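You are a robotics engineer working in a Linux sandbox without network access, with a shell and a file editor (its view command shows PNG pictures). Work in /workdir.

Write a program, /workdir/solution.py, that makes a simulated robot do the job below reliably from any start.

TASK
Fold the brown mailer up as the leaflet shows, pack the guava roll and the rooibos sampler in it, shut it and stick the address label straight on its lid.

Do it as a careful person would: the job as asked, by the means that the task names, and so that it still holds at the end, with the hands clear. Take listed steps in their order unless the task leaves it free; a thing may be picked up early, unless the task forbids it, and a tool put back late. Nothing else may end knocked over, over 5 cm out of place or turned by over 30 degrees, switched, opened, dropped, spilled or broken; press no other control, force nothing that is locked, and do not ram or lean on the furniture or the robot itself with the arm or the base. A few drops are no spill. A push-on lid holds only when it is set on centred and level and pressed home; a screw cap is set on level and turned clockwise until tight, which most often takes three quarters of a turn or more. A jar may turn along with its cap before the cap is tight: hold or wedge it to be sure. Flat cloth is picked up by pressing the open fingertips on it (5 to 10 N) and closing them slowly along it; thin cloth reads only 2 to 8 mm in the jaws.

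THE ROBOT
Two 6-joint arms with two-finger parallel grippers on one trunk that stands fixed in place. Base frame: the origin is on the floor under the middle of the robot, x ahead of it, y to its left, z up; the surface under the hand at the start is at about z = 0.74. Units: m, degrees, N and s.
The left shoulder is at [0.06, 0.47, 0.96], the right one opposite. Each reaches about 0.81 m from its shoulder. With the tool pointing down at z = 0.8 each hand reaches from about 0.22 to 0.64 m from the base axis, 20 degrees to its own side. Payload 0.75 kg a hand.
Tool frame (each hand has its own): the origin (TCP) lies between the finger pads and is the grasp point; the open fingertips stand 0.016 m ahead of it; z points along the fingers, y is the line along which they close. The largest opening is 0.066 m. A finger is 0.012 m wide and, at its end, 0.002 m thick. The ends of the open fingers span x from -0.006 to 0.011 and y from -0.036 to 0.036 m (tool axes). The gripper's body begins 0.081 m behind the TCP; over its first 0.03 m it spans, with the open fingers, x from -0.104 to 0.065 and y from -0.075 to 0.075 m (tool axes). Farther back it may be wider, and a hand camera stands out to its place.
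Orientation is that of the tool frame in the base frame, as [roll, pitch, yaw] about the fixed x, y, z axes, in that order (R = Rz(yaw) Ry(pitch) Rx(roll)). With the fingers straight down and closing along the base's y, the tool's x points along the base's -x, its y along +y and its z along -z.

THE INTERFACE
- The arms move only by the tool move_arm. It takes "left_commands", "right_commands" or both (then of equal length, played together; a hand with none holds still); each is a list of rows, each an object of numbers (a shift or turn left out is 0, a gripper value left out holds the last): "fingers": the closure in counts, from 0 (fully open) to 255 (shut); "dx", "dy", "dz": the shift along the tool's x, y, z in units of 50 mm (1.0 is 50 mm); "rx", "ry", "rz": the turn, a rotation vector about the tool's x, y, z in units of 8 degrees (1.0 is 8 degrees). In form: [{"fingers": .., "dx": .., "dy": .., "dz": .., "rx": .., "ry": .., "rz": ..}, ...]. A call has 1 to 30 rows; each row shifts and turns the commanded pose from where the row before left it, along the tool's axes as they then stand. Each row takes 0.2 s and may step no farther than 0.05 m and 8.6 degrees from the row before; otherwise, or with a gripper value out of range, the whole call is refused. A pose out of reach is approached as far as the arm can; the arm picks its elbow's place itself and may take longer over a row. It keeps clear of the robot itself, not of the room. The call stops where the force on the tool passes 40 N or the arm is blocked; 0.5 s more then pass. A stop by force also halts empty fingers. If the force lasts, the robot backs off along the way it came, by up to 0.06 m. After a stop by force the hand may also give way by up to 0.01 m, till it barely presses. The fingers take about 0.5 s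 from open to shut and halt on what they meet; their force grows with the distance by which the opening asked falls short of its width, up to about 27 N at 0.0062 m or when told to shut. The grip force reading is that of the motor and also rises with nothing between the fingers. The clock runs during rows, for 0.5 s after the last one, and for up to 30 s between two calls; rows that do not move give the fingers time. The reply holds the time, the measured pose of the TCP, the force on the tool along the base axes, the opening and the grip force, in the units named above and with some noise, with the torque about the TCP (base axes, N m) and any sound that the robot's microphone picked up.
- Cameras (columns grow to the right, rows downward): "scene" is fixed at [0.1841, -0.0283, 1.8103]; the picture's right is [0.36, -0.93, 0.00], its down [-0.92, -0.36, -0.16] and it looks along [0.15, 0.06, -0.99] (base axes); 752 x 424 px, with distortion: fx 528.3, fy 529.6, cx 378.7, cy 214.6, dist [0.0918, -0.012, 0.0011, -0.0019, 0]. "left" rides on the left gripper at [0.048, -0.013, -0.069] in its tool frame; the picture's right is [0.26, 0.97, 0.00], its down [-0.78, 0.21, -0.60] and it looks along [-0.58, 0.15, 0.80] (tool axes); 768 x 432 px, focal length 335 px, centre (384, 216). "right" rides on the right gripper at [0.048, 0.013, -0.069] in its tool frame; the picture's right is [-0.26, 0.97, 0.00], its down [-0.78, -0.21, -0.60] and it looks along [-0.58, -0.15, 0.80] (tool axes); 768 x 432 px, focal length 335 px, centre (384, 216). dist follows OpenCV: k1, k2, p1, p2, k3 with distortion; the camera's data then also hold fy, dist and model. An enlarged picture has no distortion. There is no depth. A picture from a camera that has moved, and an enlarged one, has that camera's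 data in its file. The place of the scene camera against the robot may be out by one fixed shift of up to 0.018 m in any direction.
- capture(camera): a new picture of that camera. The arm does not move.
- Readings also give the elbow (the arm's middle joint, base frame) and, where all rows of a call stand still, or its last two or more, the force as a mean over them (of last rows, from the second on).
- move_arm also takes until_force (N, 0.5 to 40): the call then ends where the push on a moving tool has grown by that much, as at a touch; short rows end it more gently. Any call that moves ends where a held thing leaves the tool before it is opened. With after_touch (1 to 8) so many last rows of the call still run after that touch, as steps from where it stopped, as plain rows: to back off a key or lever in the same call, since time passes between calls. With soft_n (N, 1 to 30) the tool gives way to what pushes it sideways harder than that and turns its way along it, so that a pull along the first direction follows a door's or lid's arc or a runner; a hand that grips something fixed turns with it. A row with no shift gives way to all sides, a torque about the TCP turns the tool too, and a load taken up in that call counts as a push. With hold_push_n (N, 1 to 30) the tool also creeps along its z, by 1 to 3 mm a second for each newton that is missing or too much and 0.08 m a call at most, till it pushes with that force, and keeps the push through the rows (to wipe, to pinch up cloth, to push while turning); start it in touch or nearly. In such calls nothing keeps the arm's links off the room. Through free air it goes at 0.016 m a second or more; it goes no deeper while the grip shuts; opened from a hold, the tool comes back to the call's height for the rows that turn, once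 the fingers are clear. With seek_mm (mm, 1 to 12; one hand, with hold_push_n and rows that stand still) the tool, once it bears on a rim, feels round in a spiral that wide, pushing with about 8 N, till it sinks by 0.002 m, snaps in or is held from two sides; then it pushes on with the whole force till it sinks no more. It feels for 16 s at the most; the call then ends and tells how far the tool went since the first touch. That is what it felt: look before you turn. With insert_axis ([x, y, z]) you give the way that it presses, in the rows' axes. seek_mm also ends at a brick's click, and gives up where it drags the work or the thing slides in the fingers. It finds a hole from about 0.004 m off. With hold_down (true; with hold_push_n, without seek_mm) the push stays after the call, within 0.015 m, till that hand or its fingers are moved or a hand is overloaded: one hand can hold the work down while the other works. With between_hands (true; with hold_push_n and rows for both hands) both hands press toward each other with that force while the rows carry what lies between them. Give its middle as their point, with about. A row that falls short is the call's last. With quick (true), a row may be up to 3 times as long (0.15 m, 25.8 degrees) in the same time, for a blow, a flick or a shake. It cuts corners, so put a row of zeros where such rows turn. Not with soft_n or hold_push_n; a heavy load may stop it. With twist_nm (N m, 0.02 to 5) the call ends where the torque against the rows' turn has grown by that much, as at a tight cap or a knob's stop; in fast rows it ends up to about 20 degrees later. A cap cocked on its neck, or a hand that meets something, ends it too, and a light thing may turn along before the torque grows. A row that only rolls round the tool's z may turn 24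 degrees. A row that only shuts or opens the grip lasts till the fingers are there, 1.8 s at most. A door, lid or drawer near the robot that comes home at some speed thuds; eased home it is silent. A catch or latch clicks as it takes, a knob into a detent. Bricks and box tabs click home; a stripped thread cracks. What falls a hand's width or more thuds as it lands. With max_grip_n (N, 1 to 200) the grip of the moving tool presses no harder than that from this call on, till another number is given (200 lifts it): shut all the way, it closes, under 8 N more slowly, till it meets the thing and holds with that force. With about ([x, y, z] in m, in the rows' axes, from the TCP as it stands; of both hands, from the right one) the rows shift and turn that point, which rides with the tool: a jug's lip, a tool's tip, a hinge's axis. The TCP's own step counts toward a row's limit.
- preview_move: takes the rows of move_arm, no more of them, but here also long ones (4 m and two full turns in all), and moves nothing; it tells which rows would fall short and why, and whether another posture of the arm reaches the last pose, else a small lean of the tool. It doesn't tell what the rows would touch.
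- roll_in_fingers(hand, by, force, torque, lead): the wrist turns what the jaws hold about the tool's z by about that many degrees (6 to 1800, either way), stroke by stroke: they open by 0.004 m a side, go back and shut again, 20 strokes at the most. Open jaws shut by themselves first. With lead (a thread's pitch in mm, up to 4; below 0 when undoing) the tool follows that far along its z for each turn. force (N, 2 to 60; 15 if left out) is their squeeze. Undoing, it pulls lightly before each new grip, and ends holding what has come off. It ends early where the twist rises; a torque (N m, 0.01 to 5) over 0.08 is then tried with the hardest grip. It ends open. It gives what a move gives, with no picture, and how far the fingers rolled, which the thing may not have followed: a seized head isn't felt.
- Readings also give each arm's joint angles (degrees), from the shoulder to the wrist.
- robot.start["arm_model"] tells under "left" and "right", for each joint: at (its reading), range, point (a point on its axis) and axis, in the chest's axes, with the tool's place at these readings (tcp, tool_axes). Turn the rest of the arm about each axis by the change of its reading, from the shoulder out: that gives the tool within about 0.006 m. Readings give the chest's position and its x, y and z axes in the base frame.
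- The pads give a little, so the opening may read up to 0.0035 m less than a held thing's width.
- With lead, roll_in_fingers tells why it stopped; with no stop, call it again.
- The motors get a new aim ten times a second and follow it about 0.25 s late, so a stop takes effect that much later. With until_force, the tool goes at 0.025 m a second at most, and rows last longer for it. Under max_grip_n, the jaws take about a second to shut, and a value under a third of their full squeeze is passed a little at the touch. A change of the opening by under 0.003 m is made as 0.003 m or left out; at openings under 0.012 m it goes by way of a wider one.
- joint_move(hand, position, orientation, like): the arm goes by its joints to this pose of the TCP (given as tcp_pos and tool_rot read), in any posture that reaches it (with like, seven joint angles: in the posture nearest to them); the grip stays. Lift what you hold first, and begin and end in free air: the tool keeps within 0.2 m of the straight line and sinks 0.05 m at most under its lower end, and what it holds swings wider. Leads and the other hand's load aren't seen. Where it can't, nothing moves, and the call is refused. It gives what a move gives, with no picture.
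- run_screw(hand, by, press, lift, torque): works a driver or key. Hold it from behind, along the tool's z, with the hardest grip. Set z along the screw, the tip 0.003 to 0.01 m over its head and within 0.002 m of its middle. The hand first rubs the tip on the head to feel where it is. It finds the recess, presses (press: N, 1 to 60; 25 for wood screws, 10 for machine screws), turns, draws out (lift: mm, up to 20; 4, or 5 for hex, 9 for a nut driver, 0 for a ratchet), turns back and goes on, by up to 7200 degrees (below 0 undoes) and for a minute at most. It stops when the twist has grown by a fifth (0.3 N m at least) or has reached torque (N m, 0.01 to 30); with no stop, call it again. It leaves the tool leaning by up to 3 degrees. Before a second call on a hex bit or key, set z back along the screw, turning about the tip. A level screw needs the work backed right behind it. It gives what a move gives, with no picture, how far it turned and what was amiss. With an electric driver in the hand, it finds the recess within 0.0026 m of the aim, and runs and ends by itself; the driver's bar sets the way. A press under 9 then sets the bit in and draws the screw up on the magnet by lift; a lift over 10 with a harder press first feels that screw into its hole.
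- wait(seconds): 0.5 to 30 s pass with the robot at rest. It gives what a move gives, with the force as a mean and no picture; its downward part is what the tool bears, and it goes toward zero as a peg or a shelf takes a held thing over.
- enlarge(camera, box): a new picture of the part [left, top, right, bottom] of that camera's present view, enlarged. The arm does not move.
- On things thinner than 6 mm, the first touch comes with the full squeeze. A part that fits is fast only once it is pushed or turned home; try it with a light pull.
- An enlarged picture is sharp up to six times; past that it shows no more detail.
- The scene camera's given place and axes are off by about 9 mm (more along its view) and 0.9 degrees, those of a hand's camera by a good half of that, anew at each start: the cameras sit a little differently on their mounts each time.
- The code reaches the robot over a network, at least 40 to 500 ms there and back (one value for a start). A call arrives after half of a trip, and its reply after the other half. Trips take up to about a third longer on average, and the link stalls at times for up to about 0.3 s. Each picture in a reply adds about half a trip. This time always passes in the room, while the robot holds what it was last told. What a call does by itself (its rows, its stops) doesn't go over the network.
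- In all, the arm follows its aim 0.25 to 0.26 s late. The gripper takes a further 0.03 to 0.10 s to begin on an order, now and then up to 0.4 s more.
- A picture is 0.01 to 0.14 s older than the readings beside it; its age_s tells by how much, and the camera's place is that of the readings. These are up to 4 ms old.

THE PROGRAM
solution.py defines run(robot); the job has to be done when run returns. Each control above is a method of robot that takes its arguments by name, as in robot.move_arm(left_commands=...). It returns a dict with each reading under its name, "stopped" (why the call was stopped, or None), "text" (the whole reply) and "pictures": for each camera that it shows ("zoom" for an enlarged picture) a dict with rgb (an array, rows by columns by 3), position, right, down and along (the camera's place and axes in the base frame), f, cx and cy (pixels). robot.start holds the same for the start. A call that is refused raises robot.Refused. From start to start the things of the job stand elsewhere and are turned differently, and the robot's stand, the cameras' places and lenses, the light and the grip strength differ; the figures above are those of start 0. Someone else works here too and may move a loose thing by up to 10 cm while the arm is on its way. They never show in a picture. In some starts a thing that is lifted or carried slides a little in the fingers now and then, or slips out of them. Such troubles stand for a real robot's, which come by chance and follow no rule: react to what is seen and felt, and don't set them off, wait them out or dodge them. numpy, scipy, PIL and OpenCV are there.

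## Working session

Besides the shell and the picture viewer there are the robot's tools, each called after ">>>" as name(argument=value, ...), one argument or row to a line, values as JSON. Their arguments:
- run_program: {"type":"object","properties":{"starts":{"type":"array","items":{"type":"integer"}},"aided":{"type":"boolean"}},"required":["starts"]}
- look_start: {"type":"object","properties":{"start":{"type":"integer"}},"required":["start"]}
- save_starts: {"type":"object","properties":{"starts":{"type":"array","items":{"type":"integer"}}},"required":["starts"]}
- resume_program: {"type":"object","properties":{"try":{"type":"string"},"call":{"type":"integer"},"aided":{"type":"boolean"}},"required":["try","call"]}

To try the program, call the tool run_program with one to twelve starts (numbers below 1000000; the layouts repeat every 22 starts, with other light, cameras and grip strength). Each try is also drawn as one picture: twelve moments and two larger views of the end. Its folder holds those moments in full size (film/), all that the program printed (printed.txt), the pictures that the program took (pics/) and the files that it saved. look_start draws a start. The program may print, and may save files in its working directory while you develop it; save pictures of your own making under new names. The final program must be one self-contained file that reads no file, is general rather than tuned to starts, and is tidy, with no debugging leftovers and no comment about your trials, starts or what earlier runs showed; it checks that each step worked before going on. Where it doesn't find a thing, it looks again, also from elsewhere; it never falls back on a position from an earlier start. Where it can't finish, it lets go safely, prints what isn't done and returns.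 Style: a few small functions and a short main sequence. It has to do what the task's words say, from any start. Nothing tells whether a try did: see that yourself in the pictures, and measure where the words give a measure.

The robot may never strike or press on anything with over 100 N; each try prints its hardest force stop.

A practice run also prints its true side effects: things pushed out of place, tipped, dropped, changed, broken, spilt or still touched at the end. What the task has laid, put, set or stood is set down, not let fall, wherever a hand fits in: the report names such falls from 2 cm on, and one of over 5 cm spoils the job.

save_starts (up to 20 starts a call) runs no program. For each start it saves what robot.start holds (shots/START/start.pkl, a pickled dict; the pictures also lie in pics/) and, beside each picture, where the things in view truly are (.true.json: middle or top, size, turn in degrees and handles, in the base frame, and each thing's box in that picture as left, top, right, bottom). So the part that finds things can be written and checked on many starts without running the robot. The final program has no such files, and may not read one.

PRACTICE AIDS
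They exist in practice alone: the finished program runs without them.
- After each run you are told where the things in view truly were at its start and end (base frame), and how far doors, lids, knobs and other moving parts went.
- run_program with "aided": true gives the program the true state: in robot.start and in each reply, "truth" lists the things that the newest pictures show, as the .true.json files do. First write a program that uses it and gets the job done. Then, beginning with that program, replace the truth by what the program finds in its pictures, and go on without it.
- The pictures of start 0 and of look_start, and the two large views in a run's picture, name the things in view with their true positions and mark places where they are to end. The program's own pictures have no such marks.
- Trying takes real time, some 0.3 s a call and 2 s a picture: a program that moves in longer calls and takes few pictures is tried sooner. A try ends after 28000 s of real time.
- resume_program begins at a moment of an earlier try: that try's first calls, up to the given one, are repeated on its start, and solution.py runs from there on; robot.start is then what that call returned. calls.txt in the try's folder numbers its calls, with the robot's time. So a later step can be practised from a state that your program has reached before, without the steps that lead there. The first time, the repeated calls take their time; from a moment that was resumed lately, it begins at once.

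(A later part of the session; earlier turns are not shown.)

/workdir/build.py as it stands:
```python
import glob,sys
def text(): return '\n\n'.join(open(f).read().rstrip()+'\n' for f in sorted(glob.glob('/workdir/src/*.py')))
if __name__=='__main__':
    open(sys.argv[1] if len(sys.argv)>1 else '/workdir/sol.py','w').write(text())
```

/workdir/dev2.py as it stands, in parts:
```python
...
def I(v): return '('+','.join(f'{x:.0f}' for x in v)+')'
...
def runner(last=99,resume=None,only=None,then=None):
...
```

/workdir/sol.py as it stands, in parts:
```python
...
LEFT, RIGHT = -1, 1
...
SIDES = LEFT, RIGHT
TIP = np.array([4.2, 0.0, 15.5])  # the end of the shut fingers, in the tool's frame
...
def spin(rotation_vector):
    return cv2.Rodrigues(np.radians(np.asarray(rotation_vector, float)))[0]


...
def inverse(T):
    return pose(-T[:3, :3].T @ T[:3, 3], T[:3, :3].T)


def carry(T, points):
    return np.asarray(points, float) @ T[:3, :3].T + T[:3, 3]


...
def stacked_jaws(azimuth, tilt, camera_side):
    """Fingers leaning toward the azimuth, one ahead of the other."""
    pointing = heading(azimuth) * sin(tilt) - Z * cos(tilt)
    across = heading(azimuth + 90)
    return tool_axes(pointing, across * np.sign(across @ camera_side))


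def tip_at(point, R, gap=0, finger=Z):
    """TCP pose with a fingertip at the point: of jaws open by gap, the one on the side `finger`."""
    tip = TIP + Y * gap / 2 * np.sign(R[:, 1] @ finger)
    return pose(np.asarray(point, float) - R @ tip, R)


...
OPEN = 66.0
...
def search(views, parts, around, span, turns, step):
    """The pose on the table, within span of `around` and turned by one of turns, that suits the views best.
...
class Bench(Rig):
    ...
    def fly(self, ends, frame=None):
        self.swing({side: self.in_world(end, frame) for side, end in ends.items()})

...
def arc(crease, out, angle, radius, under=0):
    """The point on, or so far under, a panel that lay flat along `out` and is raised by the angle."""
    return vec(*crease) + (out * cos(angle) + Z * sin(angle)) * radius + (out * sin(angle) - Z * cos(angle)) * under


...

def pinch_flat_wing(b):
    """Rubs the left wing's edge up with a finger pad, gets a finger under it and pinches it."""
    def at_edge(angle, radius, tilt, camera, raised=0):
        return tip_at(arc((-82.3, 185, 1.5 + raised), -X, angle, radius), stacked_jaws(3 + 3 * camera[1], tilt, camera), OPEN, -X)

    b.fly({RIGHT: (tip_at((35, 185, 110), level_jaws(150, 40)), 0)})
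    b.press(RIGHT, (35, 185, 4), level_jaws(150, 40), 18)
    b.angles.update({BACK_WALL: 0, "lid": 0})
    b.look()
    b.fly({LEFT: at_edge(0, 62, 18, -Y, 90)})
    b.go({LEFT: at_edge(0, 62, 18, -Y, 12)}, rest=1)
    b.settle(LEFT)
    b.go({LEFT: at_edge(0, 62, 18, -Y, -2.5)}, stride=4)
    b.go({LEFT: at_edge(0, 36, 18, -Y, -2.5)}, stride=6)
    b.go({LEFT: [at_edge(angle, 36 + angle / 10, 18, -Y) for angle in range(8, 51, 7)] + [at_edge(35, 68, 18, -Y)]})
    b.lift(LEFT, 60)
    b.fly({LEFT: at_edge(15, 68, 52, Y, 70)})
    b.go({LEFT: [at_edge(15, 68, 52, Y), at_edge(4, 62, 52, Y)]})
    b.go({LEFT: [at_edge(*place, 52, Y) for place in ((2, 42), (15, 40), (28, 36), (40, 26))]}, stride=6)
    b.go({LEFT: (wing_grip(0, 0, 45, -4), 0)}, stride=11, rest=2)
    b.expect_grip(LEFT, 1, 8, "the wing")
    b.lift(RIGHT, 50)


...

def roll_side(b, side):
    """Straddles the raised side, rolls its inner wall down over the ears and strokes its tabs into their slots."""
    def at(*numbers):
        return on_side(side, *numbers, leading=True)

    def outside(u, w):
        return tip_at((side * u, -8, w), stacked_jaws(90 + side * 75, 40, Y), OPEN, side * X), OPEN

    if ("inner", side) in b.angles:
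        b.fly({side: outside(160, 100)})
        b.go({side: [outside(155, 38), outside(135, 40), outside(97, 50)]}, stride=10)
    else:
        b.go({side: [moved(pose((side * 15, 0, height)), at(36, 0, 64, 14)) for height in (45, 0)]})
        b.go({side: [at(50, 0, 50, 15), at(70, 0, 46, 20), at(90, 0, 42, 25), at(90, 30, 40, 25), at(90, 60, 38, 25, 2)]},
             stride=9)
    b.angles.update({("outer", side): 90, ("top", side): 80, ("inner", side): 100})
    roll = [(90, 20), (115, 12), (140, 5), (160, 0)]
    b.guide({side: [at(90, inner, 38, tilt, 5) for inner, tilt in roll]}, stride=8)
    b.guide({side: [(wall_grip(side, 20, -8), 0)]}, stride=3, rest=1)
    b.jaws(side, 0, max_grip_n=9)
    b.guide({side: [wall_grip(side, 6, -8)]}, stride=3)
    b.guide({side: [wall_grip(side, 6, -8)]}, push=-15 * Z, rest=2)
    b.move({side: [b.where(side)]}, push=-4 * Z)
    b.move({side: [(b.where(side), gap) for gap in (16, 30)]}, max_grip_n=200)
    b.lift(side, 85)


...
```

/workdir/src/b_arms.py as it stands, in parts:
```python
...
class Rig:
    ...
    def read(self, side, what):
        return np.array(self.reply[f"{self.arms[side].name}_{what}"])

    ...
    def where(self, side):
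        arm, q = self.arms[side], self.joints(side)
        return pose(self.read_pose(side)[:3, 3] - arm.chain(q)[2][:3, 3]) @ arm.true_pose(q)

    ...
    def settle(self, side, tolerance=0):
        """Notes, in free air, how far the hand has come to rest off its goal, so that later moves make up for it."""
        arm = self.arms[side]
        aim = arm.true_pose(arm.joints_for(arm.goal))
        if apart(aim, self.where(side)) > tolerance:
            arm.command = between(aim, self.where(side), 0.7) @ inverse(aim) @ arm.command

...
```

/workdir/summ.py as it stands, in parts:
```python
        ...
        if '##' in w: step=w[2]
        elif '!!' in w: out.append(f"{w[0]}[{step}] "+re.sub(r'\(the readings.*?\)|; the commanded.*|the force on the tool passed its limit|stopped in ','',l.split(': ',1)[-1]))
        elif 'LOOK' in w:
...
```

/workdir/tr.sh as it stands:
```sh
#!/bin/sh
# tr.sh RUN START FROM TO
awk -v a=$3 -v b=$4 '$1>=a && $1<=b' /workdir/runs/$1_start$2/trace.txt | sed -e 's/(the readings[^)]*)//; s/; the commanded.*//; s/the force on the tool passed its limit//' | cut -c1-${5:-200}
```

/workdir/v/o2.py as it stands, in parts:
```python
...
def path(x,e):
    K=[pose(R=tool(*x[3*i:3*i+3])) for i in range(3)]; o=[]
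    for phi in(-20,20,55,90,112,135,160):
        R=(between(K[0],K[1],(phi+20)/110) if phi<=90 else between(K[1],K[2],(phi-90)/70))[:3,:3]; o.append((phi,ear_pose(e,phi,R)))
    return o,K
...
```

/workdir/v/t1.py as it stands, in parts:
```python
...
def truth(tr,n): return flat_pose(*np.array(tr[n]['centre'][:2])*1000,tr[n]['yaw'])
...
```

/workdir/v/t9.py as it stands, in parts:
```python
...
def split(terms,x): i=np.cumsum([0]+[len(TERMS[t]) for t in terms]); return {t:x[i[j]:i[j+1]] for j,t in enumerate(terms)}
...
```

```bash
cd /workdir && for s in 110 111 112 115 122 129; do echo "== $s"; grep -E "roll_side:1150|guide|roll_side:1156|fold_side:1187" runs/065_start$s/trace.txt | sed -e 's/(the readings[^)]*)//; s/; the commanded.*//; s/STOP stopped in row.*left the tool/SLIP/; s/guide:742//; s/roll_side//; s/wall[bf]=[0-9]*//g; s/lid=[-0-9]*//' | head -${N:-24} | cut -c1-130; done
```

```text
== 110
352 :1150 L(-86,-14,70)e(-0,2,0)F(-9,-10,5)g65.4 B(-1,1,1,-1) LWT=48 LfE=94 LiW=14 LoW=91 
354  L(-73,-10,54)e(-1,3,2)F(-12,-13,5)g49.6 B(-1,1,1,-1) LWT=79 
356  L(-74,-8,42)e(-0,3,4)F(-10,-11,4)g46.2 B(-1,1,1,-1) LWT=83 LiW=32 
358  L(-78,-6,30)e(-0,3,4)F(-12,-12,4)g33.5 B(-1,1,1,-1) LWT=87 LiW=56 
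360  L(-83,-6,24)e(0,0,0)F(1,0,1)g24.8 B(-1,1,1,-1) LbE=89 LfE=89 LiW=70  SLIP
362  L(-83,-8,21)e(1,0,1)F(6,6,3)g24.5 B(-1,2,1,-1) 
364  L(-89,-8,22)e(1,0,2)F(7,5,-6)g8.1 B(1,2,2,-1) LWT=70 LiW=110 
366 :1156 L(-89,-7,22)e(1,1,2)F(7,7,-6)g8.7 B(0,2,2,-1) 
368  L(-88,-4,18)e(2,4,12)F(3,1,14)g9.3 B(2,5,2,-1) LWT=76 LiW=104 
370  L(-91,-8,3)e(-1,-0,-3)F(-5,-5,14)g9.0 B(-1,3,1,0) LWT=80 LiW=100 
379 fold_side:1187 LOOK [ 1.5 -2.   0.5] 0.64    wingL=12 outerL=89 innerL=100 | LG=13 LWT=80 LbE=89 LfE=89 LiW=100 LoW=90 bW=83 f
484 :1150 R(85,-15,72)e(-0,0,2)F(11,-9,5)g65.7 B(-1,2,1,0) RWT=47 RiW=13 RoW=90 
486  R(73,-11,54)e(1,1,3)F(16,-11,5)g50.2 B(-1,2,1,0) RWT=78 
488  R(73,-8,42)e(-0,3,5)F(15,-12,5)g45.9 B(-1,2,1,0) RWT=99 
490  R(78,-5,31)e(0,0,0)F(6,-4,2)g34.4 B(-1,2,1,0) RiW=39  SLIP
492  R(78,-6,29)e(-1,3,3)F(-5,6,6)g34.4 B(-1,2,1,0) RiW=42 
494  R(82,-6,27)e(0,0,0)F(4,-4,-1)g22.3 B(-2,3,1,0) RiW=59  SLIP
496  R(82,-6,27)e(-2,2,7)F(15,-12,3)g22.3 B(-2,3,1,0) 
498  R(84,-6,29)e(-6,2,9)F(-18,15,-5)g18.6 B(-2,3,2,-1) RWT=92 RiW=71 
500 :1156 R(84,-6,29)e(-6,2,9)F(-10,6,-5)g18.9 B(-2,3,2,-1) 
502  R(84,-5,25)e(-6,3,19)F(2,-3,18)g19.8 B(-2,3,2,-1) 
504  R(83,-5,20)e(-7,3,14)F(4,-6,21)g21.4 B(-2,3,2,-1) 
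513 fold_side:1187 LOOK [ 1.7 -4.   0.8] None    wingL=12 outerL=90 innerL=109 outerR=90 innerR=100 | LG=11 LWT=88 LbE=90 LfE=90 L
== 111
431 :1150 L(-87,-12,75)e(-1,4,5)F(-8,-11,5)g65.7 B(2,-0,1,1) LWT=42 LiW=14 LoW=91 
433  L(-74,-8,57)e(-2,5,5)F(-11,-13,5)g49.8 B(2,-0,1,1) LWT=72 
435  L(-74,-6,45)e(-1,5,7)F(-11,-13,4)g47.1 B(2,-0,1,1) LWT=82 LiW=28 
437  L(-78,-4,33)e(1,4,7)F(-12,-15,4)g35.7 B(2,-0,1,1) LWT=92 LiW=45 
439  L(-83,-4,27)e(0,0,0)F(-6,-6,1)g24.7 B(2,-0,1,-0) LfE=89 LiW=63 bW=85  SLIP
441  L(-84,-8,22)e(-0,-0,2)F(6,7,3)g25.1 B(1,-1,1,1) 
443  L(-87,-8,24)e(3,0,4)F(16,18,-5)g17.5 B(1,-1,2,-0) LWT=82 LiW=86 
445 :1156 L(-87,-8,24)e(3,0,4)F(17,16,-6)g17.1 B(1,-1,2,-0) 
447  L(-87,-7,22)e(3,1,16)F(-10,-15,16)g17.5 B(1,-1,1,-0) 
449  L(-86,-6,13)e(4,2,7)F(-3,-7,17)g19.0 B(2,1,1,-0) LiW=89 
458 fold_side:1187 LOOK [-2.3  0.6 -0.1] 0.54    wingL=16 outerL=52 innerL=100 | LG=14 LWT=53 LbE=89 LfE=89 LiW=52 LoW=51 fW=84
== 112
351 :1150 L(-86,-15,72)e(-1,1,2)F(-9,-8,6)g66.0 B(2,4,1,-1) LWT=44 LiW=14 LoW=90 
353  L(-74,-12,54)e(-2,1,2)F(-11,-10,4)g50.0 B(2,4,1,-1) LWT=77 
355  L(-74,-9,40)e(-1,2,3)F(-12,-11,4)g45.2 B(2,4,1,-1) LWT=89 LiW=28 
357  L(-77,-7,31)e(0,0,0)F(9,7,2)g33.7 B(2,4,1,-1) LWT=95 LiW=46  SLIP
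359  L(-78,-7,31)e(1,1,5)F(-11,-11,2)g33.7 B(2,4,1,-1) 
361  L(-81,-7,27)e(3,1,6)F(-11,-11,4)g23.8 B(4,5,1,0) LiW=59 bW=86 
363  L(-84,-8,29)e(6,0,9)F(18,13,-3)g18.0 B(3,4,2,0) LWT=89 LiW=75 
365 :1156 L(-88,-6,28)e(2,2,8)F(14,12,-4)g18.4 B(0,6,2,0) 
367  L(-87,-4,26)e(3,4,20)F(-3,-3,20)g18.7 B(1,7,1,-1) 
369  L(-86,-3,22)e(4,5,16)F(-8,-8,25)g19.7 B(1,7,1,-1) 
378 fold_side:1187 LOOK [ 5.1 -6.3  1.6] None    wingL=14 outerL=90 innerL=100 | LG=13 LWT=54 LbE=89 LfE=89 LiW=44 bW=83 fW=86
== 115
487 :1150 L(-86,-13,72)e(-0,2,2)F(-8,-5,5)g65.8 B(-4,-1,1,-0) LWT=46 LiW=13 LoW=91 
489  L(-74,-10,54)e(-2,3,3)F(-13,-10,4)g49.9 B(-4,-1,1,-0) LWT=78 
491  L(-74,-7,42)e(-0,4,5)F(-13,-11,5)g46.9 B(-4,-1,1,-0) LWT=87 LiW=26 
493  L(-78,-6,31)e(0,0,0)F(11,9,1)g33.8 B(-4,-1,1,-0) LWT=92 LiW=47  SLIP
495  L(-78,-6,32)e(0,3,6)F(-11,-7,2)g33.8 B(-4,-1,1,-0) 
497  L(-81,-6,31)e(3,2,11)F(-14,-13,5)g24.2 B(-2,-1,1,1) LWT=95 LiW=59 
499  L(-86,-6,31)e(4,2,11)F(19,15,-2)g17.5 B(-3,-1,1,1) LWT=91 LiW=72 
501 :1156 L(-86,-6,31)e(4,2,11)F(19,13,-2)g17.9 B(-3,-1,1,1) 
503  L(-85,-4,30)e(5,4,24)F(-9,-10,19)g18.4 B(-3,0,1,-0) 
505  L(-84,-4,22)e(6,4,16)F(-4,-4,22)g20.9 B(-3,0,1,-0) 
514 fold_side:1187 LOOK [ 4.8  0.7 -0.2] 0.5    wingL=14 outerL=47 innerL=100 | LG=13 LWT=52 LbE=89 LfE=89 LiW=41 bW=83 fW=85
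== 122
433 :1150 L(-85,-13,72)e(0,2,2)F(-9,-9,5)g65.8 B(1,3,1,0) LWT=46 LiW=14 LoW=91 
435  L(-73,-10,55)e(-1,3,4)F(-11,-11,4)g49.9 B(1,3,1,0) LWT=74 
437  L(-73,-7,43)e(1,4,5)F(-11,-12,5)g46.0 B(1,3,1,0) LWT=83 LiW=30 
439  L(-77,-7,29)e(2,2,3)F(-12,-12,4)g35.4 B(1,4,1,0) LWT=88 LiW=52 
441  L(-82,-5,24)e(2,3,4)F(-14,-14,5)g22.8 B(2,4,1,0) LWT=92 LiW=69 
443  L(-89,-5,25)e(1,3,5)F(15,14,-1)g8.3 B(2,4,1,0) LWT=70 LiW=110 
445 :1156 L(-89,-5,25)e(1,3,5)F(-1,-1,-4)g8.7 B(2,4,1,0) 
447  L(-89,-4,17)e(1,4,11)F(-8,-9,14)g9.2 B(2,4,1,0) LWT=74 LiW=106 
449  L(-89,-7,3)e(1,1,-3)F(-0,0,14)g9.2 B(2,4,1,0) LWT=79 LiW=101 
458 fold_side:1187 LOOK [-0.3 -3.7 -0.1] 0.51    wingL=15 outerL=90 innerL=100 | LG=14 LWT=79 LbE=90 LfE=90 LiW=100 LoW=90 fW=85
563 :1150 R(85,-14,72)e(-1,2,2)F(10,-6,4)g65.8 B(0,3,1,1) RWT=47 RiW=13 RoW=90 
565  R(73,-11,54)e(1,2,3)F(15,-9,6)g49.9 B(0,3,1,1) RWT=78 
567  R(73,-8,42)e(-1,3,4)F(13,-9,4)g47.1 B(0,3,1,1) RWT=99 
569  R(77,-7,30)e(-1,2,4)F(16,-10,6)g33.8 B(-0,4,1,1) RiW=42 
571  R(81,-6,25)e(-3,2,5)F(13,-9,5)g24.4 B(-1,5,1,1) RiW=58 
573  R(84,-7,26)e(-6,1,6)F(-16,11,-3)g18.2 B(-0,4,2,1) RWT=87 RbE=90 RiW=78 
575 :1156 R(84,-7,26)e(-6,1,6)F(-15,8,-3)g18.4 B(-0,4,1,1) 
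577  R(84,-6,21)e(-6,2,15)F(2,-4,16)g19.6 B(-0,4,1,1) 
579  R(83,-7,15)e(-7,1,9)F(2,-4,20)g20.7 B(-0,4,1,1) RiW=81 
588 fold_side:1187 LOOK [ 0.5 -4.5 -0.3] None    wingL=12 outerL=90 innerL=106 outerR=90 innerR=100 | LWT=92 LbE=90 LfE=90 LiW=88 
== 129
332 :1150 L(-86,-13,74)e(-0,3,4)F(-6,-8,5)g65.9 B(1,7,1,-0) LWT=43 LfE=94 LiW=14 LoW=91 
334  L(-74,-10,54)e(-2,3,3)F(-9,-9,4)g49.8 B(1,7,1,-0) LWT=78 
336  L(-74,-7,42)e(-0,4,5)F(-9,-11,4)g46.8 B(1,7,1,-0) LWT=84 LiW=30 
338  L(-77,-6,31)e(0,0,0)F(4,5,1)g35.5 B(1,7,1,-0) LWT=90 LiW=49  SLIP
340  L(-78,-8,27)e(0,1,1)F(4,6,3)g35.5 B(1,7,1,-0) LiW=53 
342  L(-82,-8,24)e(2,0,4)F(-10,-12,4)g23.9 B(2,7,1,-0) LWT=93 LfE=91 LiW=66 
344  L(-87,-7,26)e(3,1,6)F(11,11,-3)g16.0 B(1,8,2,-0) LWT=79 LbE=89 LiW=90 
346 :1156 L(-88,-6,26)e(2,2,6)F(11,11,-4)g16.0 B(-0,9,2,-0) 
348  L(-88,-5,24)e(2,3,18)F(-8,-12,19)g16.6 B(-0,9,1,-0) 
350  L(-87,-6,12)e(3,2,6)F(-3,-6,18)g18.5 B(-0,9,1,-0) 
359 fold_side:1187 LOOK [ 6.4 -8.   1.1] None    wingL=16 outerL=90 innerL=100 | LG=15 LWT=53 LbE=89 LfE=89 LiW=54 LoW=52 fW=83
```

```bash
cd /workdir; for a in "111 128 166" "115 176 212" "122 168 205" "110 142 180"; do set -- $a; echo == $1; ./tr.sh 065 $1 $2 $3 120 | sed 's/pinch_fla//'; done
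```

```text
== 111
128 survey:819 R(488,-37,267)e(-1,1,-3)F(0,8,2)g65.4 B(3,-0,2,0) 
129 CAL -1.7 1.2 -0.2 [ 0.4 -0.5  0.1 -0.6 -1.2 -0.5] [-1.7 -0.1  0.4  5.9 -0.1 -3.3] [2.2 1.5 1.7 1.2 0.8 1.5 1.7 0.8 1
129 ## 4 raise the back wall t=215 box (321,-12,-92)
132 raise_bac:987 LOOK [-1.9  1.3 -0.6] 0.99 wallb=0 |
134 :947 R(35,184,113)e(-0,-1,3)F(10,-10,2)g0.0 B(2,-1,2,1) 
136 press:754 R(35,186,15)e(-0,1,2)F(8,-8,8)g0.0 B(2,-1,2,1) 
138 press:756 R(32,186,7)e(-3,1,2)F(8,-8,7)g0.0 B(2,-1,2,1) 
140 press:758 R(32,185,6)e(-3,0,2)F(3,-4,12)g0.0 B(2,-1,2,1) 
142 press:758 R(33,185,6)e(-2,-0,2)F(3,-2,18)g0.0 B(3,-1,2,1) 
145 :950 LOOK [-2.5  1.1 -0.3] 0.83 wallb=0 lid=-0 |
147 :951 L(-116,186,101)e(-4,1,-0)F(-11,-15,1)g65.4 B(3,-1,2,1) 
149 :952 L(-115,187,23)e(-2,2,-0)F(2,4,4)g65.4 B(3,-1,2,1) 
151 :954 L(-115,186,11)e(-2,1,1)F(-2,-2,8)g65.7 B(3,-1,2,1) 
153 :955 L(-99,191,10)e(-12,6,1)F(-19,-20,8)g66.1 B(2,-1,2,-0) 
155 :956 L(-108,187,50)e(-1,2,-1)F(13,20,-4)g65.4 B(2,-0,2,-0) 
157 :957 L(-110,185,112)e(-4,-0,1)F(-0,-2,-5)g65.4 B(2,-0,2,-0) 
160 :958 L(-130,188,113)e(-2,1,-3)F(6,14,-6)g65.4 B(2,-0,2,-0) 
162 :959 L(-126,189,31)e(-2,2,-1)F(-6,-11,6)g65.4 B(2,-0,2,-0) 
164 :960 L(-85,188,43)e(-3,1,-1)F(-8,-12,5)g65.4 B(2,-0,2,-0) 
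166 :961 L(-102,187,18)e(-2,1,-1)F(-6,-11,6)g0.0 B(2,-0,2,-0) 
166 !! Trying to raise the back wall: the fingers do not have the wing
== 115
178 raise_bac:987 LOOK [ 2.8  1.6 -0.1] 0.97 wallb=-0 |
180 :947 R(36,185,111)e(1,0,1)F(7,-8,3)g0.0 B(-3,-2,2,-0) 
182 press:754 R(34,185,15)e(-1,-0,2)F(7,-7,7)g0.0 B(-3,-2,2,-0) 
184 press:756 R(33,185,6)e(-2,-0,1)F(7,-7,8)g0.0 B(-3,-2,2,-0) 
186 press:758 R(34,185,6)e(-1,-0,2)F(3,-3,11)g0.0 B(-3,-2,2,-0) 
188 press:758 R(33,185,5)e(-2,0,1)F(0,-1,18)g0.0 B(-3,-2,2,-0) 
191 :950 LOOK [ 2.6  1.9 -0.4] 0.87 wallb=-0 lid=-0 |
193 :951 L(-113,185,104)e(-0,-0,3)F(-15,-19,-1)g66.0 B(-3,-2,2,-0) 
195 :952 L(-111,186,26)e(2,1,2)F(-15,-19,4)g66.0 B(-3,-2,2,-0) 
197 :954 L(-113,184,11)e(-1,-1,2)F(8,14,4)g66.0 B(-3,-2,2,-0) 
199 :955 L(-100,192,12)e(-13,7,3)F(-23,-21,9)g66.0 B(-4,-1,2,-0) 
201 :956 L(-108,186,49)e(-1,1,-1)F(17,23,-5)g66.0 B(-5,-0,2,-0) 
203 :957 L(-110,184,109)e(-3,-1,-2)F(16,21,-2)g66.0 B(-5,-0,2,-0) 
206 :958 L(-130,187,112)e(-2,0,-3)F(9,16,-7)g66.0 B(-5,-0,2,-0) 
208 :959 L(-125,188,32)e(-1,0,-0)F(-7,-12,6)g66.0 B(-5,-0,2,-0) 
210 :960 L(-85,188,43)e(-3,1,-1)F(-10,-13,5)g66.0 B(-5,-0,2,-0) 
212 :961 L(-101,187,19)e(-1,2,-1)F(-8,-14,5)g0.0 B(-5,-0,2,-0) 
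212 !! Trying to raise the back wall: the fingers do not have the wing
== 122
169 raise_bac:987 LOOK [-1.4 -4.1 -0.2] 0.99 wallb=-0 |
171 :947 R(35,186,111)e(-0,1,1)F(6,-10,3)g0.0 B(1,4,2,0) 
173 press:754 R(34,186,14)e(-1,1,1)F(6,-7,5)g0.0 B(1,4,2,0) 
175 press:756 R(34,187,6)e(-1,2,1)F(6,-6,7)g0.0 B(1,4,2,0) 
177 press:758 R(33,187,5)e(-2,2,1)F(1,-4,13)g0.0 B(1,4,2,0) 
179 press:758 R(34,187,5)e(-1,2,1)F(2,-2,15)g0.0 B(1,4,2,0) 
181 press:758 R(33,187,5)e(-2,2,1)F(1,-0,18)g0.0 B(1,4,2,0) 
184 :950 LOOK [-1.4 -4.  -0.6] 0.86 wallb=-1 lid=1 |
186 :951 L(-114,186,103)e(-1,1,2)F(-13,-18,-0)g65.8 B(1,4,2,0) 
188 :952 L(-114,186,24)e(-2,1,1)F(2,3,5)g65.8 B(1,4,2,0) 
190 :954 L(-115,184,11)e(-2,-1,2)F(-15,-18,9)g66.0 B(1,4,2,0) 
192 :955 L(-99,192,11)e(-12,7,2)F(-1,7,15)g66.0 B(0,5,2,0) 
194 :956 L(-107,187,49)e(-0,2,-2)F(17,22,-3)g65.8 B(-1,5,2,-1) 
196 :957 L(-108,188,110)e(-1,3,-1)F(0,-0,-6)g65.8 B(-1,5,2,-1) 
199 :958 L(-130,187,111)e(-2,0,-4)F(7,15,-6)g65.8 B(-1,5,2,-1) 
201 :959 L(-122,188,35)e(2,1,3)F(-7,-11,6)g65.8 B(-1,5,2,-1) 
203 :960 L(-81,188,46)e(1,1,2)F(-9,-12,5)g65.8 B(-1,5,2,-1) 
205 :961 L(-97,186,22)e(3,1,3)F(-7,-9,6)g0.0 B(-1,5,2,-1) 
205 !! Trying to raise the back wall: the fingers do not have the wing
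== 110
142 survey:819 R(506,-59,266)e(2,0,-4)F(1,9,2)g65.7 B(-2,2,2,-0) 
143 CAL 1.8 -1.5 0.2 [-0.8 -0.   0.2  1.9  1.2 -2.6] [ 1.5 -0.1 -0.1 -4.  -0.4 -1.5] [3.  0.9 0.5 1.6 1.8 3.  1.3 0.9 3.
143 ## 4 raise the back wall t=204 box (320,5,-89)
146 raise_bac:987 LOOK [ 1.7 -1.5  0. ] 0.98 wallb=0 |
148 :947 R(34,183,109)e(-1,-2,-1)F(10,-12,2)g0.0 B(-2,1,2,-0) 
150 press:754 R(37,183,11)e(2,-2,-2)F(8,-10,6)g0.0 B(-2,1,2,-0) 
152 press:756 R(32,187,7)e(-3,2,2)F(8,-11,9)g0.0 B(-2,2,2,-0) 
154 press:758 R(32,187,6)e(-3,2,2)F(-3,5,11)g0.0 B(-2,2,2,-0) 
156 press:758 R(32,187,6)e(-3,2,2)F(-0,-1,17)g0.0 B(-2,2,2,-0) 
159 :950 LOOK [ 1.2 -1.8  0. ] 0.86 wallb=-0 lid=1 |
161 :951 L(-116,189,102)e(-3,4,-0)F(-10,-14,1)g66.0 B(-1,2,2,-0) 
163 :952 L(-115,184,23)e(-2,-1,-1)F(1,3,5)g66.0 B(-1,2,2,-0) 
165 :954 L(-114,182,11)e(-1,-3,2)F(-12,-17,11)g66.0 B(-1,2,2,-0) 
167 :955 L(-98,194,10)e(-11,9,1)F(-24,-22,10)g66.0 B(-2,3,2,-1) 
169 :956 L(-105,188,50)e(1,3,-1)F(13,17,-4)g66.0 B(-2,3,2,-1) LG=10 
171 :957 L(-108,186,110)e(-1,1,-1)F(-1,-3,-7)g66.0 B(-2,3,2,-1) 
174 :958 L(-128,188,113)e(-1,0,-3)F(6,15,-6)g66.0 B(-2,3,2,-1) 
176 :959 L(-121,189,32)e(3,2,-0)F(-6,-11,6)g66.0 B(-2,3,2,-1) 
178 :960 L(-86,189,41)e(-4,2,-4)F(-10,-13,5)g66.0 B(-2,3,2,-1) LG=33 
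180 :961 L(-101,190,21)e(-1,5,2)F(-12,-10,12)g1.9 B(-3,4,2,-1) LG=43 
```

```bash
cd /workdir && ./tr.sh 065 115 50 135 130
```

```text
50 find:868 R(152,67,230)e(-1,1,0)F(-10,4,3)g66.0 B(-2,-3,1,-0) 
52 find:869 SPOT addre True (297,-542,-100) true (296,-539,75,-101,0)
54 find:868 L(-446,-298,269)e(0,-1,-1)F(-3,9,3)g66.0 B(-2,-3,1,-0) 
56 find:869 SPOT guava True (530,205,27) true (528,207,8,27,0)
58 shove:887 L(-379,72,120)e(-3,-1,1)F(0,-16,1)g0.0 B(-2,-3,1,-0) 
60 shove:888 L(-377,73,30)e(-2,-0,1)F(-0,3,4)g0.0 B(-2,-3,1,-0) 
62 shove:890 L(-412,50,13)e(15,5,4)F(7,29,-10)g0.0 B(-2,-3,1,-0) 
64 shove:891 L(-400,38,22)e(0,0,0)F(-0,6,2)g0.0 B(-2,-3,1,-0)  STOP stopped in row 5 (left hand):  at 40 N 
64 !! Trying to find the other things and make room: stopped in row 5 (left hand):  at 40 N 
66 let_go:777 L(-400,39,22)e(-0,0,-0)F(-0,11,-5)g0.0 B(-2,-3,1,-0) 
68 let_go:781 L(-401,29,59)e(0,0,0)F(1,-8,3)g0.0 B(-2,-3,1,-0)  STOP stopped in row 5 (left hand):  at 40 N 
70 let_go:777 R(152,67,230)e(-0,1,0)F(0,0,-1)g66.0 B(-2,-3,1,-0) 
72 stand_by:772 R(233,109,159)e(-0,4,-1)F(-8,7,1)g66.0 B(-2,-3,1,-0) 
74 find:868 R(253,91,267)e(-2,3,-3)F(-0,2,-7)g66.0 B(-2,-3,1,-0) 
76 find:869 SPOT addre False true (296,-539,75,-101,0)
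78 find:868 R(271,226,248)e(-1,3,-2)F(5,-10,-5)g66.0 B(-2,-3,1,-0) 
80 find:869 SPOT addre True (297,-541,-101) true (296,-539,75,-101,0)
82 find:868 L(-445,-298,264)e(2,-1,-6)F(-2,8,2)g66.0 B(-2,-3,1,-0) 
84 find:869 SPOT guava True (530,241,23) true (529,242,8,23,0)
86 find:868 L(-445,-301,265)e(2,-4,-5)F(1,1,-6)g66.0 B(-2,-3,1,-0) 
88 find:869 SPOT rooib True (324,229,41) true (323,231,9,-140,0)
88 ## 2 lay the mailer square t=128 box (285,-135,-119)
91 square_up:918 L(-122,22,118)e(-6,7,8)F(-9,-15,0)g0.0 R(116,87,108)e(0,3,-2)F(-2,2,6)g0.0 B(-2,-3,1,-0) 
93 square_up:919 L(-116,19,15)e(-0,4,3)F(2,3,4)g0.0 R(116,88,10)e(0,4,-2)F(-3,2,5)g0.0 B(-2,-3,1,-0) 
95 square_up:920 L(-116,18,6)e(-0,3,2)F(-1,0,4)g0.0 R(115,88,5)e(-1,4,1)F(2,-0,15)g0.0 B(-4,-3,2,-0) 
97 square_up:921 L(-116,18,4)e(-0,3,1)F(1,0,8)g0.0 R(115,89,4)e(-1,5,1)F(10,-5,23)g0.0 B(-4,-3,2,-0) 
99 square_up:923 L(-119,17,10)e(0,0,0)F(-9,-15,4)g0.0 R(106,91,5)e(0,0,0)F(-10,5,-0)g0.2 B(-9,-4,2,2)  STOP stopped in row 3 (righ
99 !! Trying to lay the mailer square: stopped in row 3 (right hand):  at 50 N 
101 let_go:777 L(-119,18,8)e(0,1,-2)F(-6,-8,2)g0.0 B(-9,-4,2,2) 
103 let_go:781 L(-135,3,78)e(0,-0,-3)F(9,14,-4)g0.0 B(-9,-4,2,2) 
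105 stand_by:772 L(-213,-141,156)e(1,-1,-4)F(5,12,-3)g66.0 B(-9,-4,2,2) 
107 let_go:777 R(106,91,5)e(0,0,-0)F(-4,-0,5)g0.2 B(-9,-4,2,2) 
109 let_go:781 R(130,97,75)e(5,-1,-2)F(-4,1,-8)g0.0 B(-7,-5,2,2) 
111 stand_by:772 R(238,104,158)e(5,-1,-2)F(-8,7,-1)g66.0 B(-7,-5,2,2) 
114 square_up:918 L(-115,12,108)e(1,-3,-2)F(-9,-15,1)g0.0 R(117,85,110)e(1,1,0)F(10,-4,2)g0.0 B(-2,-3,2,0) 
116 square_up:919 L(-114,15,10)e(2,-0,-2)F(2,3,4)g0.0 R(116,85,14)e(-0,1,2)F(-4,2,4)g0.0 B(-2,-3,2,0) 
118 square_up:920 L(-115,15,4)e(1,-0,-0)F(-1,-4,6)g0.0 R(116,85,5)e(0,1,1)F(-3,1,6)g0.0 B(-2,-2,1,0) 
120 square_up:921 L(-114,15,3)e(2,0,0)F(-9,-12,12)g0.0 R(116,86,4)e(0,2,1)F(4,0,15)g0.0 B(-2,-2,1,0) 
122 square_up:923 L(-179,-38,4)e(8,4,1)F(11,13,10)g0.0 R(-5,128,4)e(7,2,1)F(17,-6,18)g0.0 B(-67,-4,1,22) 
124 square_up:925 L(-185,-42,4)e(11,4,1)F(11,13,10)g0.0 R(-13,127,4)e(6,4,1)F(15,-4,15)g0.0 B(-73,-6,1,23) 
126 square_up:926 L(-183,-43,90)e(1,-1,-4)F(-1,-0,-7)g0.0 R(-12,129,93)e(1,1,-1)F(2,-2,-8)g0.0 B(-73,-6,2,23) 
128 stand_by:772 L(-255,-22,156)e(0,-2,-4)F(10,8,-3)g66.0 R(256,-19,160)e(1,1,0)F(-7,10,-2)g66.0 B(2,-5,2,-4) 
129 ## 3 measure the mailer t=165 box (317,-65,-94)
131 survey:811 L(-560,-84,265)e(1,-1,-5)F(-0,10,3)g66.0 R(438,-18,270)e(1,0,-0)F(-1,1,-8)g66.0 B(-3,-2,2,-0) 
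134 survey:816 L(-224,120,110)e(-2,1,-0)F(-7,-11,1)g66.0 B(-3,-2,2,-0) 
```

```bash
cd /workdir && cat > v/rubs.py <<'E'
import glob,re,sys
num=lambda s:[int(x) for x in s.split(',')]
def P(l):
    m=re.search(r'[LR]\((.*?)\)e\((.*?)\)F\((.*?)\)g',l); b=re.search(r'B\((.*?)\)',l); return num(m[1]),num(m[2]),num(m[3]),num(b[1]) if b else [0]*4
for kind in('pinch_fla','raise_sid'):
  for d in sorted(sum([glob.glob(f'runs/{r}_*') for r in sys.argv[1:]],[])):
    L=[l for l in open(d+'/trace.txt') if kind in l and re.search(r'[LR]\(',l)]
    for i in range(1,len(L)-3):
        a,b,c=P(L[i]),P(L[i+1]),P(L[i+2])
        if a[0][2]<(15 if kind[0]=='p' else 9) and b[0][2]<(15 if kind[0]=='p' else 9) and c[0][2]>30:
            s=1 if a[0][0]>0 else -1; m=re.search(r'(LG|[LR]oW)=(\d+)',L[i+2])
            print(kind[:5],d[5:],'LR'[s>0],'land Fz',a[2][2],'ez',a[1][2],'push lag',s*b[1][0],b[1][1],'ez',b[1][2],'Fz',b[2][2],'u',s*b[0][0],'box',b[3][0]-a[3][0],c[3][0]-a[3][0],'->',m and m[2])
E
python v/rubs.py 063 065
```

```text
pinch 063_start110 L land Fz 12 ez 2 push lag 11 7 ez 1 Fz 11 u 98 box -1 -1 -> 11
pinch 063_start111 L land Fz 6 ez 3 push lag 12 4 ez 2 Fz 8 u 99 box -1 -1 -> 6
pinch 063_start112 L land Fz 7 ez 2 push lag 11 5 ez 1 Fz 9 u 98 box -2 -2 -> 13
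pinch 063_start115 L land Fz 18 ez 0 push lag 13 5 ez 1 Fz 12 u 100 box -1 -1 -> None
pinch 063_start115 L land Fz 18 ez 0 push lag 12 6 ez 1 Fz 13 u 99 box -1 -2 -> None
pinch 063_start115 L land Fz 12 ez 2 push lag 13 7 ez 3 Fz 15 u 100 box 0 0 -> 8
pinch 063_start115 L land Fz 18 ez 2 push lag 11 6 ez 3 Fz 8 u 98 box 0 0 -> None
pinch 063_start116 L land Fz 7 ez 1 push lag 13 5 ez 1 Fz 9 u 100 box -1 -1 -> 9
pinch 063_start122 L land Fz 10 ez 2 push lag 11 8 ez 2 Fz 9 u 98 box -2 -2 -> 5
pinch 063_start127 L land Fz 9 ez 2 push lag 13 8 ez 2 Fz 6 u 100 box -1 -2 -> 4
pinch 065_start110 L land Fz 11 ez 2 push lag 11 9 ez 1 Fz 10 u 98 box -1 -1 -> 10
pinch 065_start111 L land Fz 8 ez 1 push lag 12 6 ez 1 Fz 8 u 99 box -1 -1 -> None
pinch 065_start111 L land Fz 5 ez 2 push lag 12 5 ez 1 Fz 10 u 99 box -1 -1 -> 8
pinch 065_start112 L land Fz 10 ez 2 push lag 12 7 ez 1 Fz 10 u 99 box 0 -1 -> 10
pinch 065_start115 L land Fz 4 ez 2 push lag 13 7 ez 3 Fz 9 u 100 box -1 -2 -> None
pinch 065_start115 L land Fz 3 ez 2 push lag 13 6 ez 3 Fz 12 u 99 box -1 -1 -> 3
pinch 065_start115 L land Fz 6 ez 2 push lag 11 6 ez 3 Fz 14 u 98 box -2 -3 -> 14
pinch 065_start122 L land Fz 9 ez 2 push lag 12 7 ez 2 Fz 15 u 99 box -1 -2 -> None
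pinch 065_start122 L land Fz 4 ez 2 push lag 11 7 ez 2 Fz 12 u 98 box -2 -2 -> 15
pinch 065_start129 L land Fz 6 ez 2 push lag 11 6 ez 1 Fz 10 u 98 box -2 -2 -> 11
raise 063_start110 L land Fz 10 ez 1 push lag 8 2 ez 1 Fz 12 u 182 box 0 0 -> None
raise 063_start110 L land Fz 11 ez 2 push lag 6 3 ez 1 Fz 6 u 180 box 0 0 -> None
raise 063_start110 L land Fz 8 ez 2 push lag 4 2 ez 2 Fz 5 u 177 box 0 0 -> None
raise 063_start111 L land Fz 10 ez 2 push lag 10 7 ez 2 Fz 9 u 183 box 0 1 -> None
raise 063_start111 L land Fz 11 ez 2 push lag 8 3 ez 1 Fz 8 u 184 box 0 0 -> 84
raise 063_start111 R land Fz 4 ez 4 push lag -1 2 ez 5 Fz 3 u 172 box 0 0 -> None
raise 065_start110 L land Fz 12 ez 1 push lag 10 2 ez 1 Fz 9 u 183 box 0 1 -> None
raise 065_start110 R land Fz 9 ez 2 push lag 11 4 ez 1 Fz 13 u 184 box -2 -2 -> None
raise 065_start111 L land Fz 8 ez 2 push lag 9 2 ez 1 Fz 8 u 183 box 0 0 -> None
raise 065_start111 L land Fz 9 ez 1 push lag 7 1 ez 1 Fz 7 u 184 box 0 0 -> None
raise 065_start111 L land Fz 8 ez 2 push lag 13 4 ez 1 Fz 6 u 183 box 1 1 -> 85
raise 065_start112 L land Fz 11 ez 2 push lag 10 4 ez 1 Fz 10 u 183 box 0 1 -> 86
raise 065_start115 L land Fz 10 ez 2 push lag 10 3 ez 1 Fz 12 u 183 box 0 1 -> 85
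raise 065_start122 L land Fz 11 ez 2 push lag 9 3 ez 1 Fz 8 u 183 box 0 0 -> 86
raise 065_start122 R land Fz 14 ez 1 push lag 10 4 ez 0 Fz 9 u 183 box 0 -1 -> None
raise 065_start129 L land Fz 10 ez 2 push lag 9 4 ez 1 Fz 9 u 183 box 1 1 -> 86
```

```bash
cd /workdir && cat > solution.py <<'E'
import sys; sys.path.insert(0,'/workdir')
import dev2; dev2.PREVIEW=False
from dev2 import *
def T(b,k): t=b.robot.truth['brown mailer '+k]; return round(t['now'],1) if t['n']==b.robot.n else None
def at_edge(angle, radius, tilt, camera, raised=0):
    return tip_at(arc((-82.3, 185, 1.5 + raised), -X, angle, radius), stacked_jaws(3 + 3 * camera[1], tilt, camera), OPEN, -X)
def main(b):
    def go(tag,P,**k):
        b.go({LEFT:P},**k); W=inverse(b.box)@b.where(LEFT); f=min((carry(W,TIP+s*33*Y) for s in SIDES),key=lambda p:p[0])
        print(tag,f.round(1),I(inverse(b.box)[:3,:3]@b.read(LEFT,'wrist_force')),T(b,'left lid wing'),T(b,'lid'))
    b.fly({LEFT: at_edge(0, 62, 18, -Y, 90)})
    go('a',at_edge(0, 62, 18, -Y, 12), rest=1)
    b.settle(LEFT)
    go('land',at_edge(0, 62, 18, -Y, -2.5), stride=4)
    go('push',at_edge(0, 36, 18, -Y, -2.5), stride=6)
    for a in (4,8,15,22,29,36,43,50): go(a,at_edge(a, 36 + a / 10, 18, -Y))
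    go('off',at_edge(35, 68, 18, -Y))
run=runner(resume=('065_start115','/191'),only=main)
E
```

```text
(no output)
```

>>> resume_program(
  try="065_start115",
  call=191,
  aided=true,
)

```text
start 115: the program ran to its end; ended at 271 s after 13 calls; force stops 3, the hardest at 50 N; side effects: parcel lid is still touched; picture: runs/066_start115/film.png
truly, at the start (base frame, m): brown mailer middle [0.284, -0.131, 0.741], turned -119.0 degrees; guava roll middle [0.528, 0.207, 0.748], turned 27.0 degrees; brown mailer inside top [0.287, -0.133, 0.743], turned -119.0 degrees; rooibos sampler middle [0.323, 0.231, 0.749], turned -140.0 degrees; address label middle [0.296, -0.539, 0.815], turned -101.0 degrees; brown mailer left inner wall middle [0.374, 0.034, 0.741], turned to 0.0 degrees (shut 90.0, open 0.0); brown mailer left wall top middle [0.359, 0.005, 0.741], turned to 0.0 degrees (shut 90.0, open 0.0); brown mailer left front ear middle [0.265, 0.01, 0.741], turned to -0.0 degrees (shut 90.0, open 0.0); brown mailer left outer wall middle [0.343, -0.023, 0.741], turned to -0.0 degrees (shut 90.0, open 0.0); brown mailer right lid wing middle [0.385, -0.304, 0.741], turned to 0.0 degrees (shut 90.0, open 0.0); brown mailer lid middle [0.434, -0.213, 0.741], turned to -0.0 degrees (shut 90.0, open 0.0); brown mailer tuck flap middle [0.504, -0.252, 0.741], turned to -0.0 degrees (shut 90.0, open 0.0); brown mailer left back ear middle [0.413, -0.071, 0.741], turned to 0.0 degrees (shut 90.0, open 0.0); brown mailer right back ear middle [0.303, -0.273, 0.741], turned to 0.0 degrees (shut 90.0, open 0.0); brown mailer back wall middle [0.36, -0.173, 0.741], turned to -0.0 degrees (shut 90.0, open 0.0); brown mailer front wall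 middle [0.209, -0.09, 0.741], turned to 0.0 degrees (shut 90.0, open 0.0)
truly, at the end (base frame, m): brown mailer middle [0.317, -0.06, 0.742], turned -94.0 degrees; guava roll middle [0.529, 0.242, 0.748], turned 23.0 degrees; brown mailer inside top [0.321, -0.061, 0.743], turned -94.0 degrees; rooibos sampler middle [0.323, 0.231, 0.749], turned -140.0 degrees; address label middle [0.296, -0.539, 0.815], turned -101.0 degrees; brown mailer lid middle [0.487, -0.073, 0.741], turned to 0.0 degrees (shut 90.0, open 0.0); brown mailer left lid wing middle [0.495, 0.03, 0.742], turned to 0.4 degrees (shut 90.0, open 0.0); brown mailer right lid wing middle [0.48, -0.177, 0.742], turned to 0.1 degrees (shut 90.0, open 0.0); brown mailer tuck flap middle [0.567, -0.079, 0.741], turned to 0.1 degrees (shut 90.0, open 0.0); brown mailer back wall middle [0.403, -0.067, 0.741], turned to -0.0 degrees (shut 90.0, open 0.0); brown mailer left back ear middle [0.41, 0.048, 0.742], turned to 0.1 degrees (shut 90.0, open 0.0); brown mailer right back ear middle [0.393, -0.181, 0.742], turned to 0.0 degrees (shut 90.0, open 0.0); brown mailer left outer wall middle [0.326, 0.062, 0.742], turned to -0.0 degrees (shut 90.0, open 0.0); brown mailer right outer wall middle [0.308, -0.183, 0.742], turned to 0.0 degrees (shut 90.0, open 0.0); brown mailer left wall top middle [0.329, 0.095, 0.742], turned to 0.1 degrees (shut 90.0, open 0.0); brown mailer left inner wall middle [0.331, 0.127, 0.742], turned to -0.0 degrees (shut 90.0, open 0.0)
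truly, parts that move: brown mailer left inner wall turns from 90 (shut) to 0 (open) degrees: 0 at the start, 0 to 0 on the way, -0 at the end; brown mailer left wall top turns from 90 (shut) to 0 (open) degrees: 0 at the start, 0 to 0.1 on the way, 0.1 at the end; brown mailer left front ear turns from 90 (shut) to 0 (open) degrees: -0 at the start, -0 to -0 on the way, 0 at the end; brown mailer left outer wall turns from 90 (shut) to 0 (open) degrees: -0 at the start, -0 to -0 on the way, -0 at the end; brown mailer right lid wing turns from 90 (shut) to 0 (open) degrees: 0 at the start, 0 to 0.1 on the way, 0.1 at the end; brown mailer lid turns from 90 (shut) to 0 (open) degrees: -0 at the start, -0 to -0 on the way, 0 at the end; brown mailer tuck flap turns from 90 (shut) to 0 (open) degrees: -0 at the start, -0 to 0.1 on the way, 0.1 at the end; brown mailer left back ear turns from 90 (shut) to 0 (open) degrees: 0 at the start, 0 to 0.1 on the way, 0.1 at the end
a [-143.7  187.4   15.4] (-16,-20,3) 0.0 0.0
land [-145.1  184.5    0.4] (8,12,2) 0.0 0.0
push [-130.9  191.     0.6] (-18,-15,11) 0.0 0.0
4 [-130.7  191.1    0.5] (-17,-13,-1) 0.0 0.0
8 [-130.2  190.9    3.6] (-15,-11,-2) 3.6 0.0
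15 [-130.   191.1    7.2] (-21,-19,2) 7.8 0.0
22 [-129.   190.6   12.5] (-10,-5,-6) 14.0 0.0
29 [-128.8  190.8   14.3] (-12,-6,0) 16.1 0.0
36 [-115.9  185.1   24. ] (16,20,-5) 0.4 0.0
43 [-112.5  185.3   28.5] (-3,-2,-7) 0.4 0.0
50 [-109.   186.7   32.7] (13,16,-5) 0.4 0.0
off [-139.4  185.3   39.9] (18,22,-6) 0.4 0.0
```

```bash
cd /workdir && cat > solution.py <<'E'
import sys; sys.path.insert(0,'/workdir')
import dev2; dev2.PREVIEW=False
from dev2 import *
def T(b,k): t=b.robot.truth['brown mailer '+k]; return round(t['now'],1) if t['n']==b.robot.n else None
def at_edge(angle, radius, tilt, raised=0):
    R=spin(X*max(0,16-tilt*.6))@stacked_jaws(0, tilt, -Y)
    return tip_at(arc((-82.3, 181, 1.5 + raised), -X, angle, radius), R, OPEN, -X)
def main(b):
    def go(tag,P,**k):
        b.go({LEFT:P},**k); W=inverse(b.box)@b.where(LEFT); f=min((carry(W,TIP+s*33*Y) for s in SIDES),key=lambda p:p[0])
        print(tag,I(f),T(b,'left lid wing'),end='; ')
    b.fly({LEFT: at_edge(0, 62, 2, 90)})
    for r in (43,40,37):
        b.go({LEFT:at_edge(0, 62, 2, 12)}, rest=1)
        b.settle(LEFT)
        go(f'\n{r} land',at_edge(0, 62, 2, -2), stride=4)
        go('push',at_edge(0, r, 2, -2), stride=6)
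        for a,t in ((8,4),(15,10),(22,16),(29,22),(36,26),(50,28)): go(a,at_edge(a, r + a / 10, t))
        go('off',at_edge(35, 68, 18))
        if T(b,'left lid wing')>3: break
run=runner(resume=('065_start115','/191'),only=main)
E
```

```text
(no output)
```

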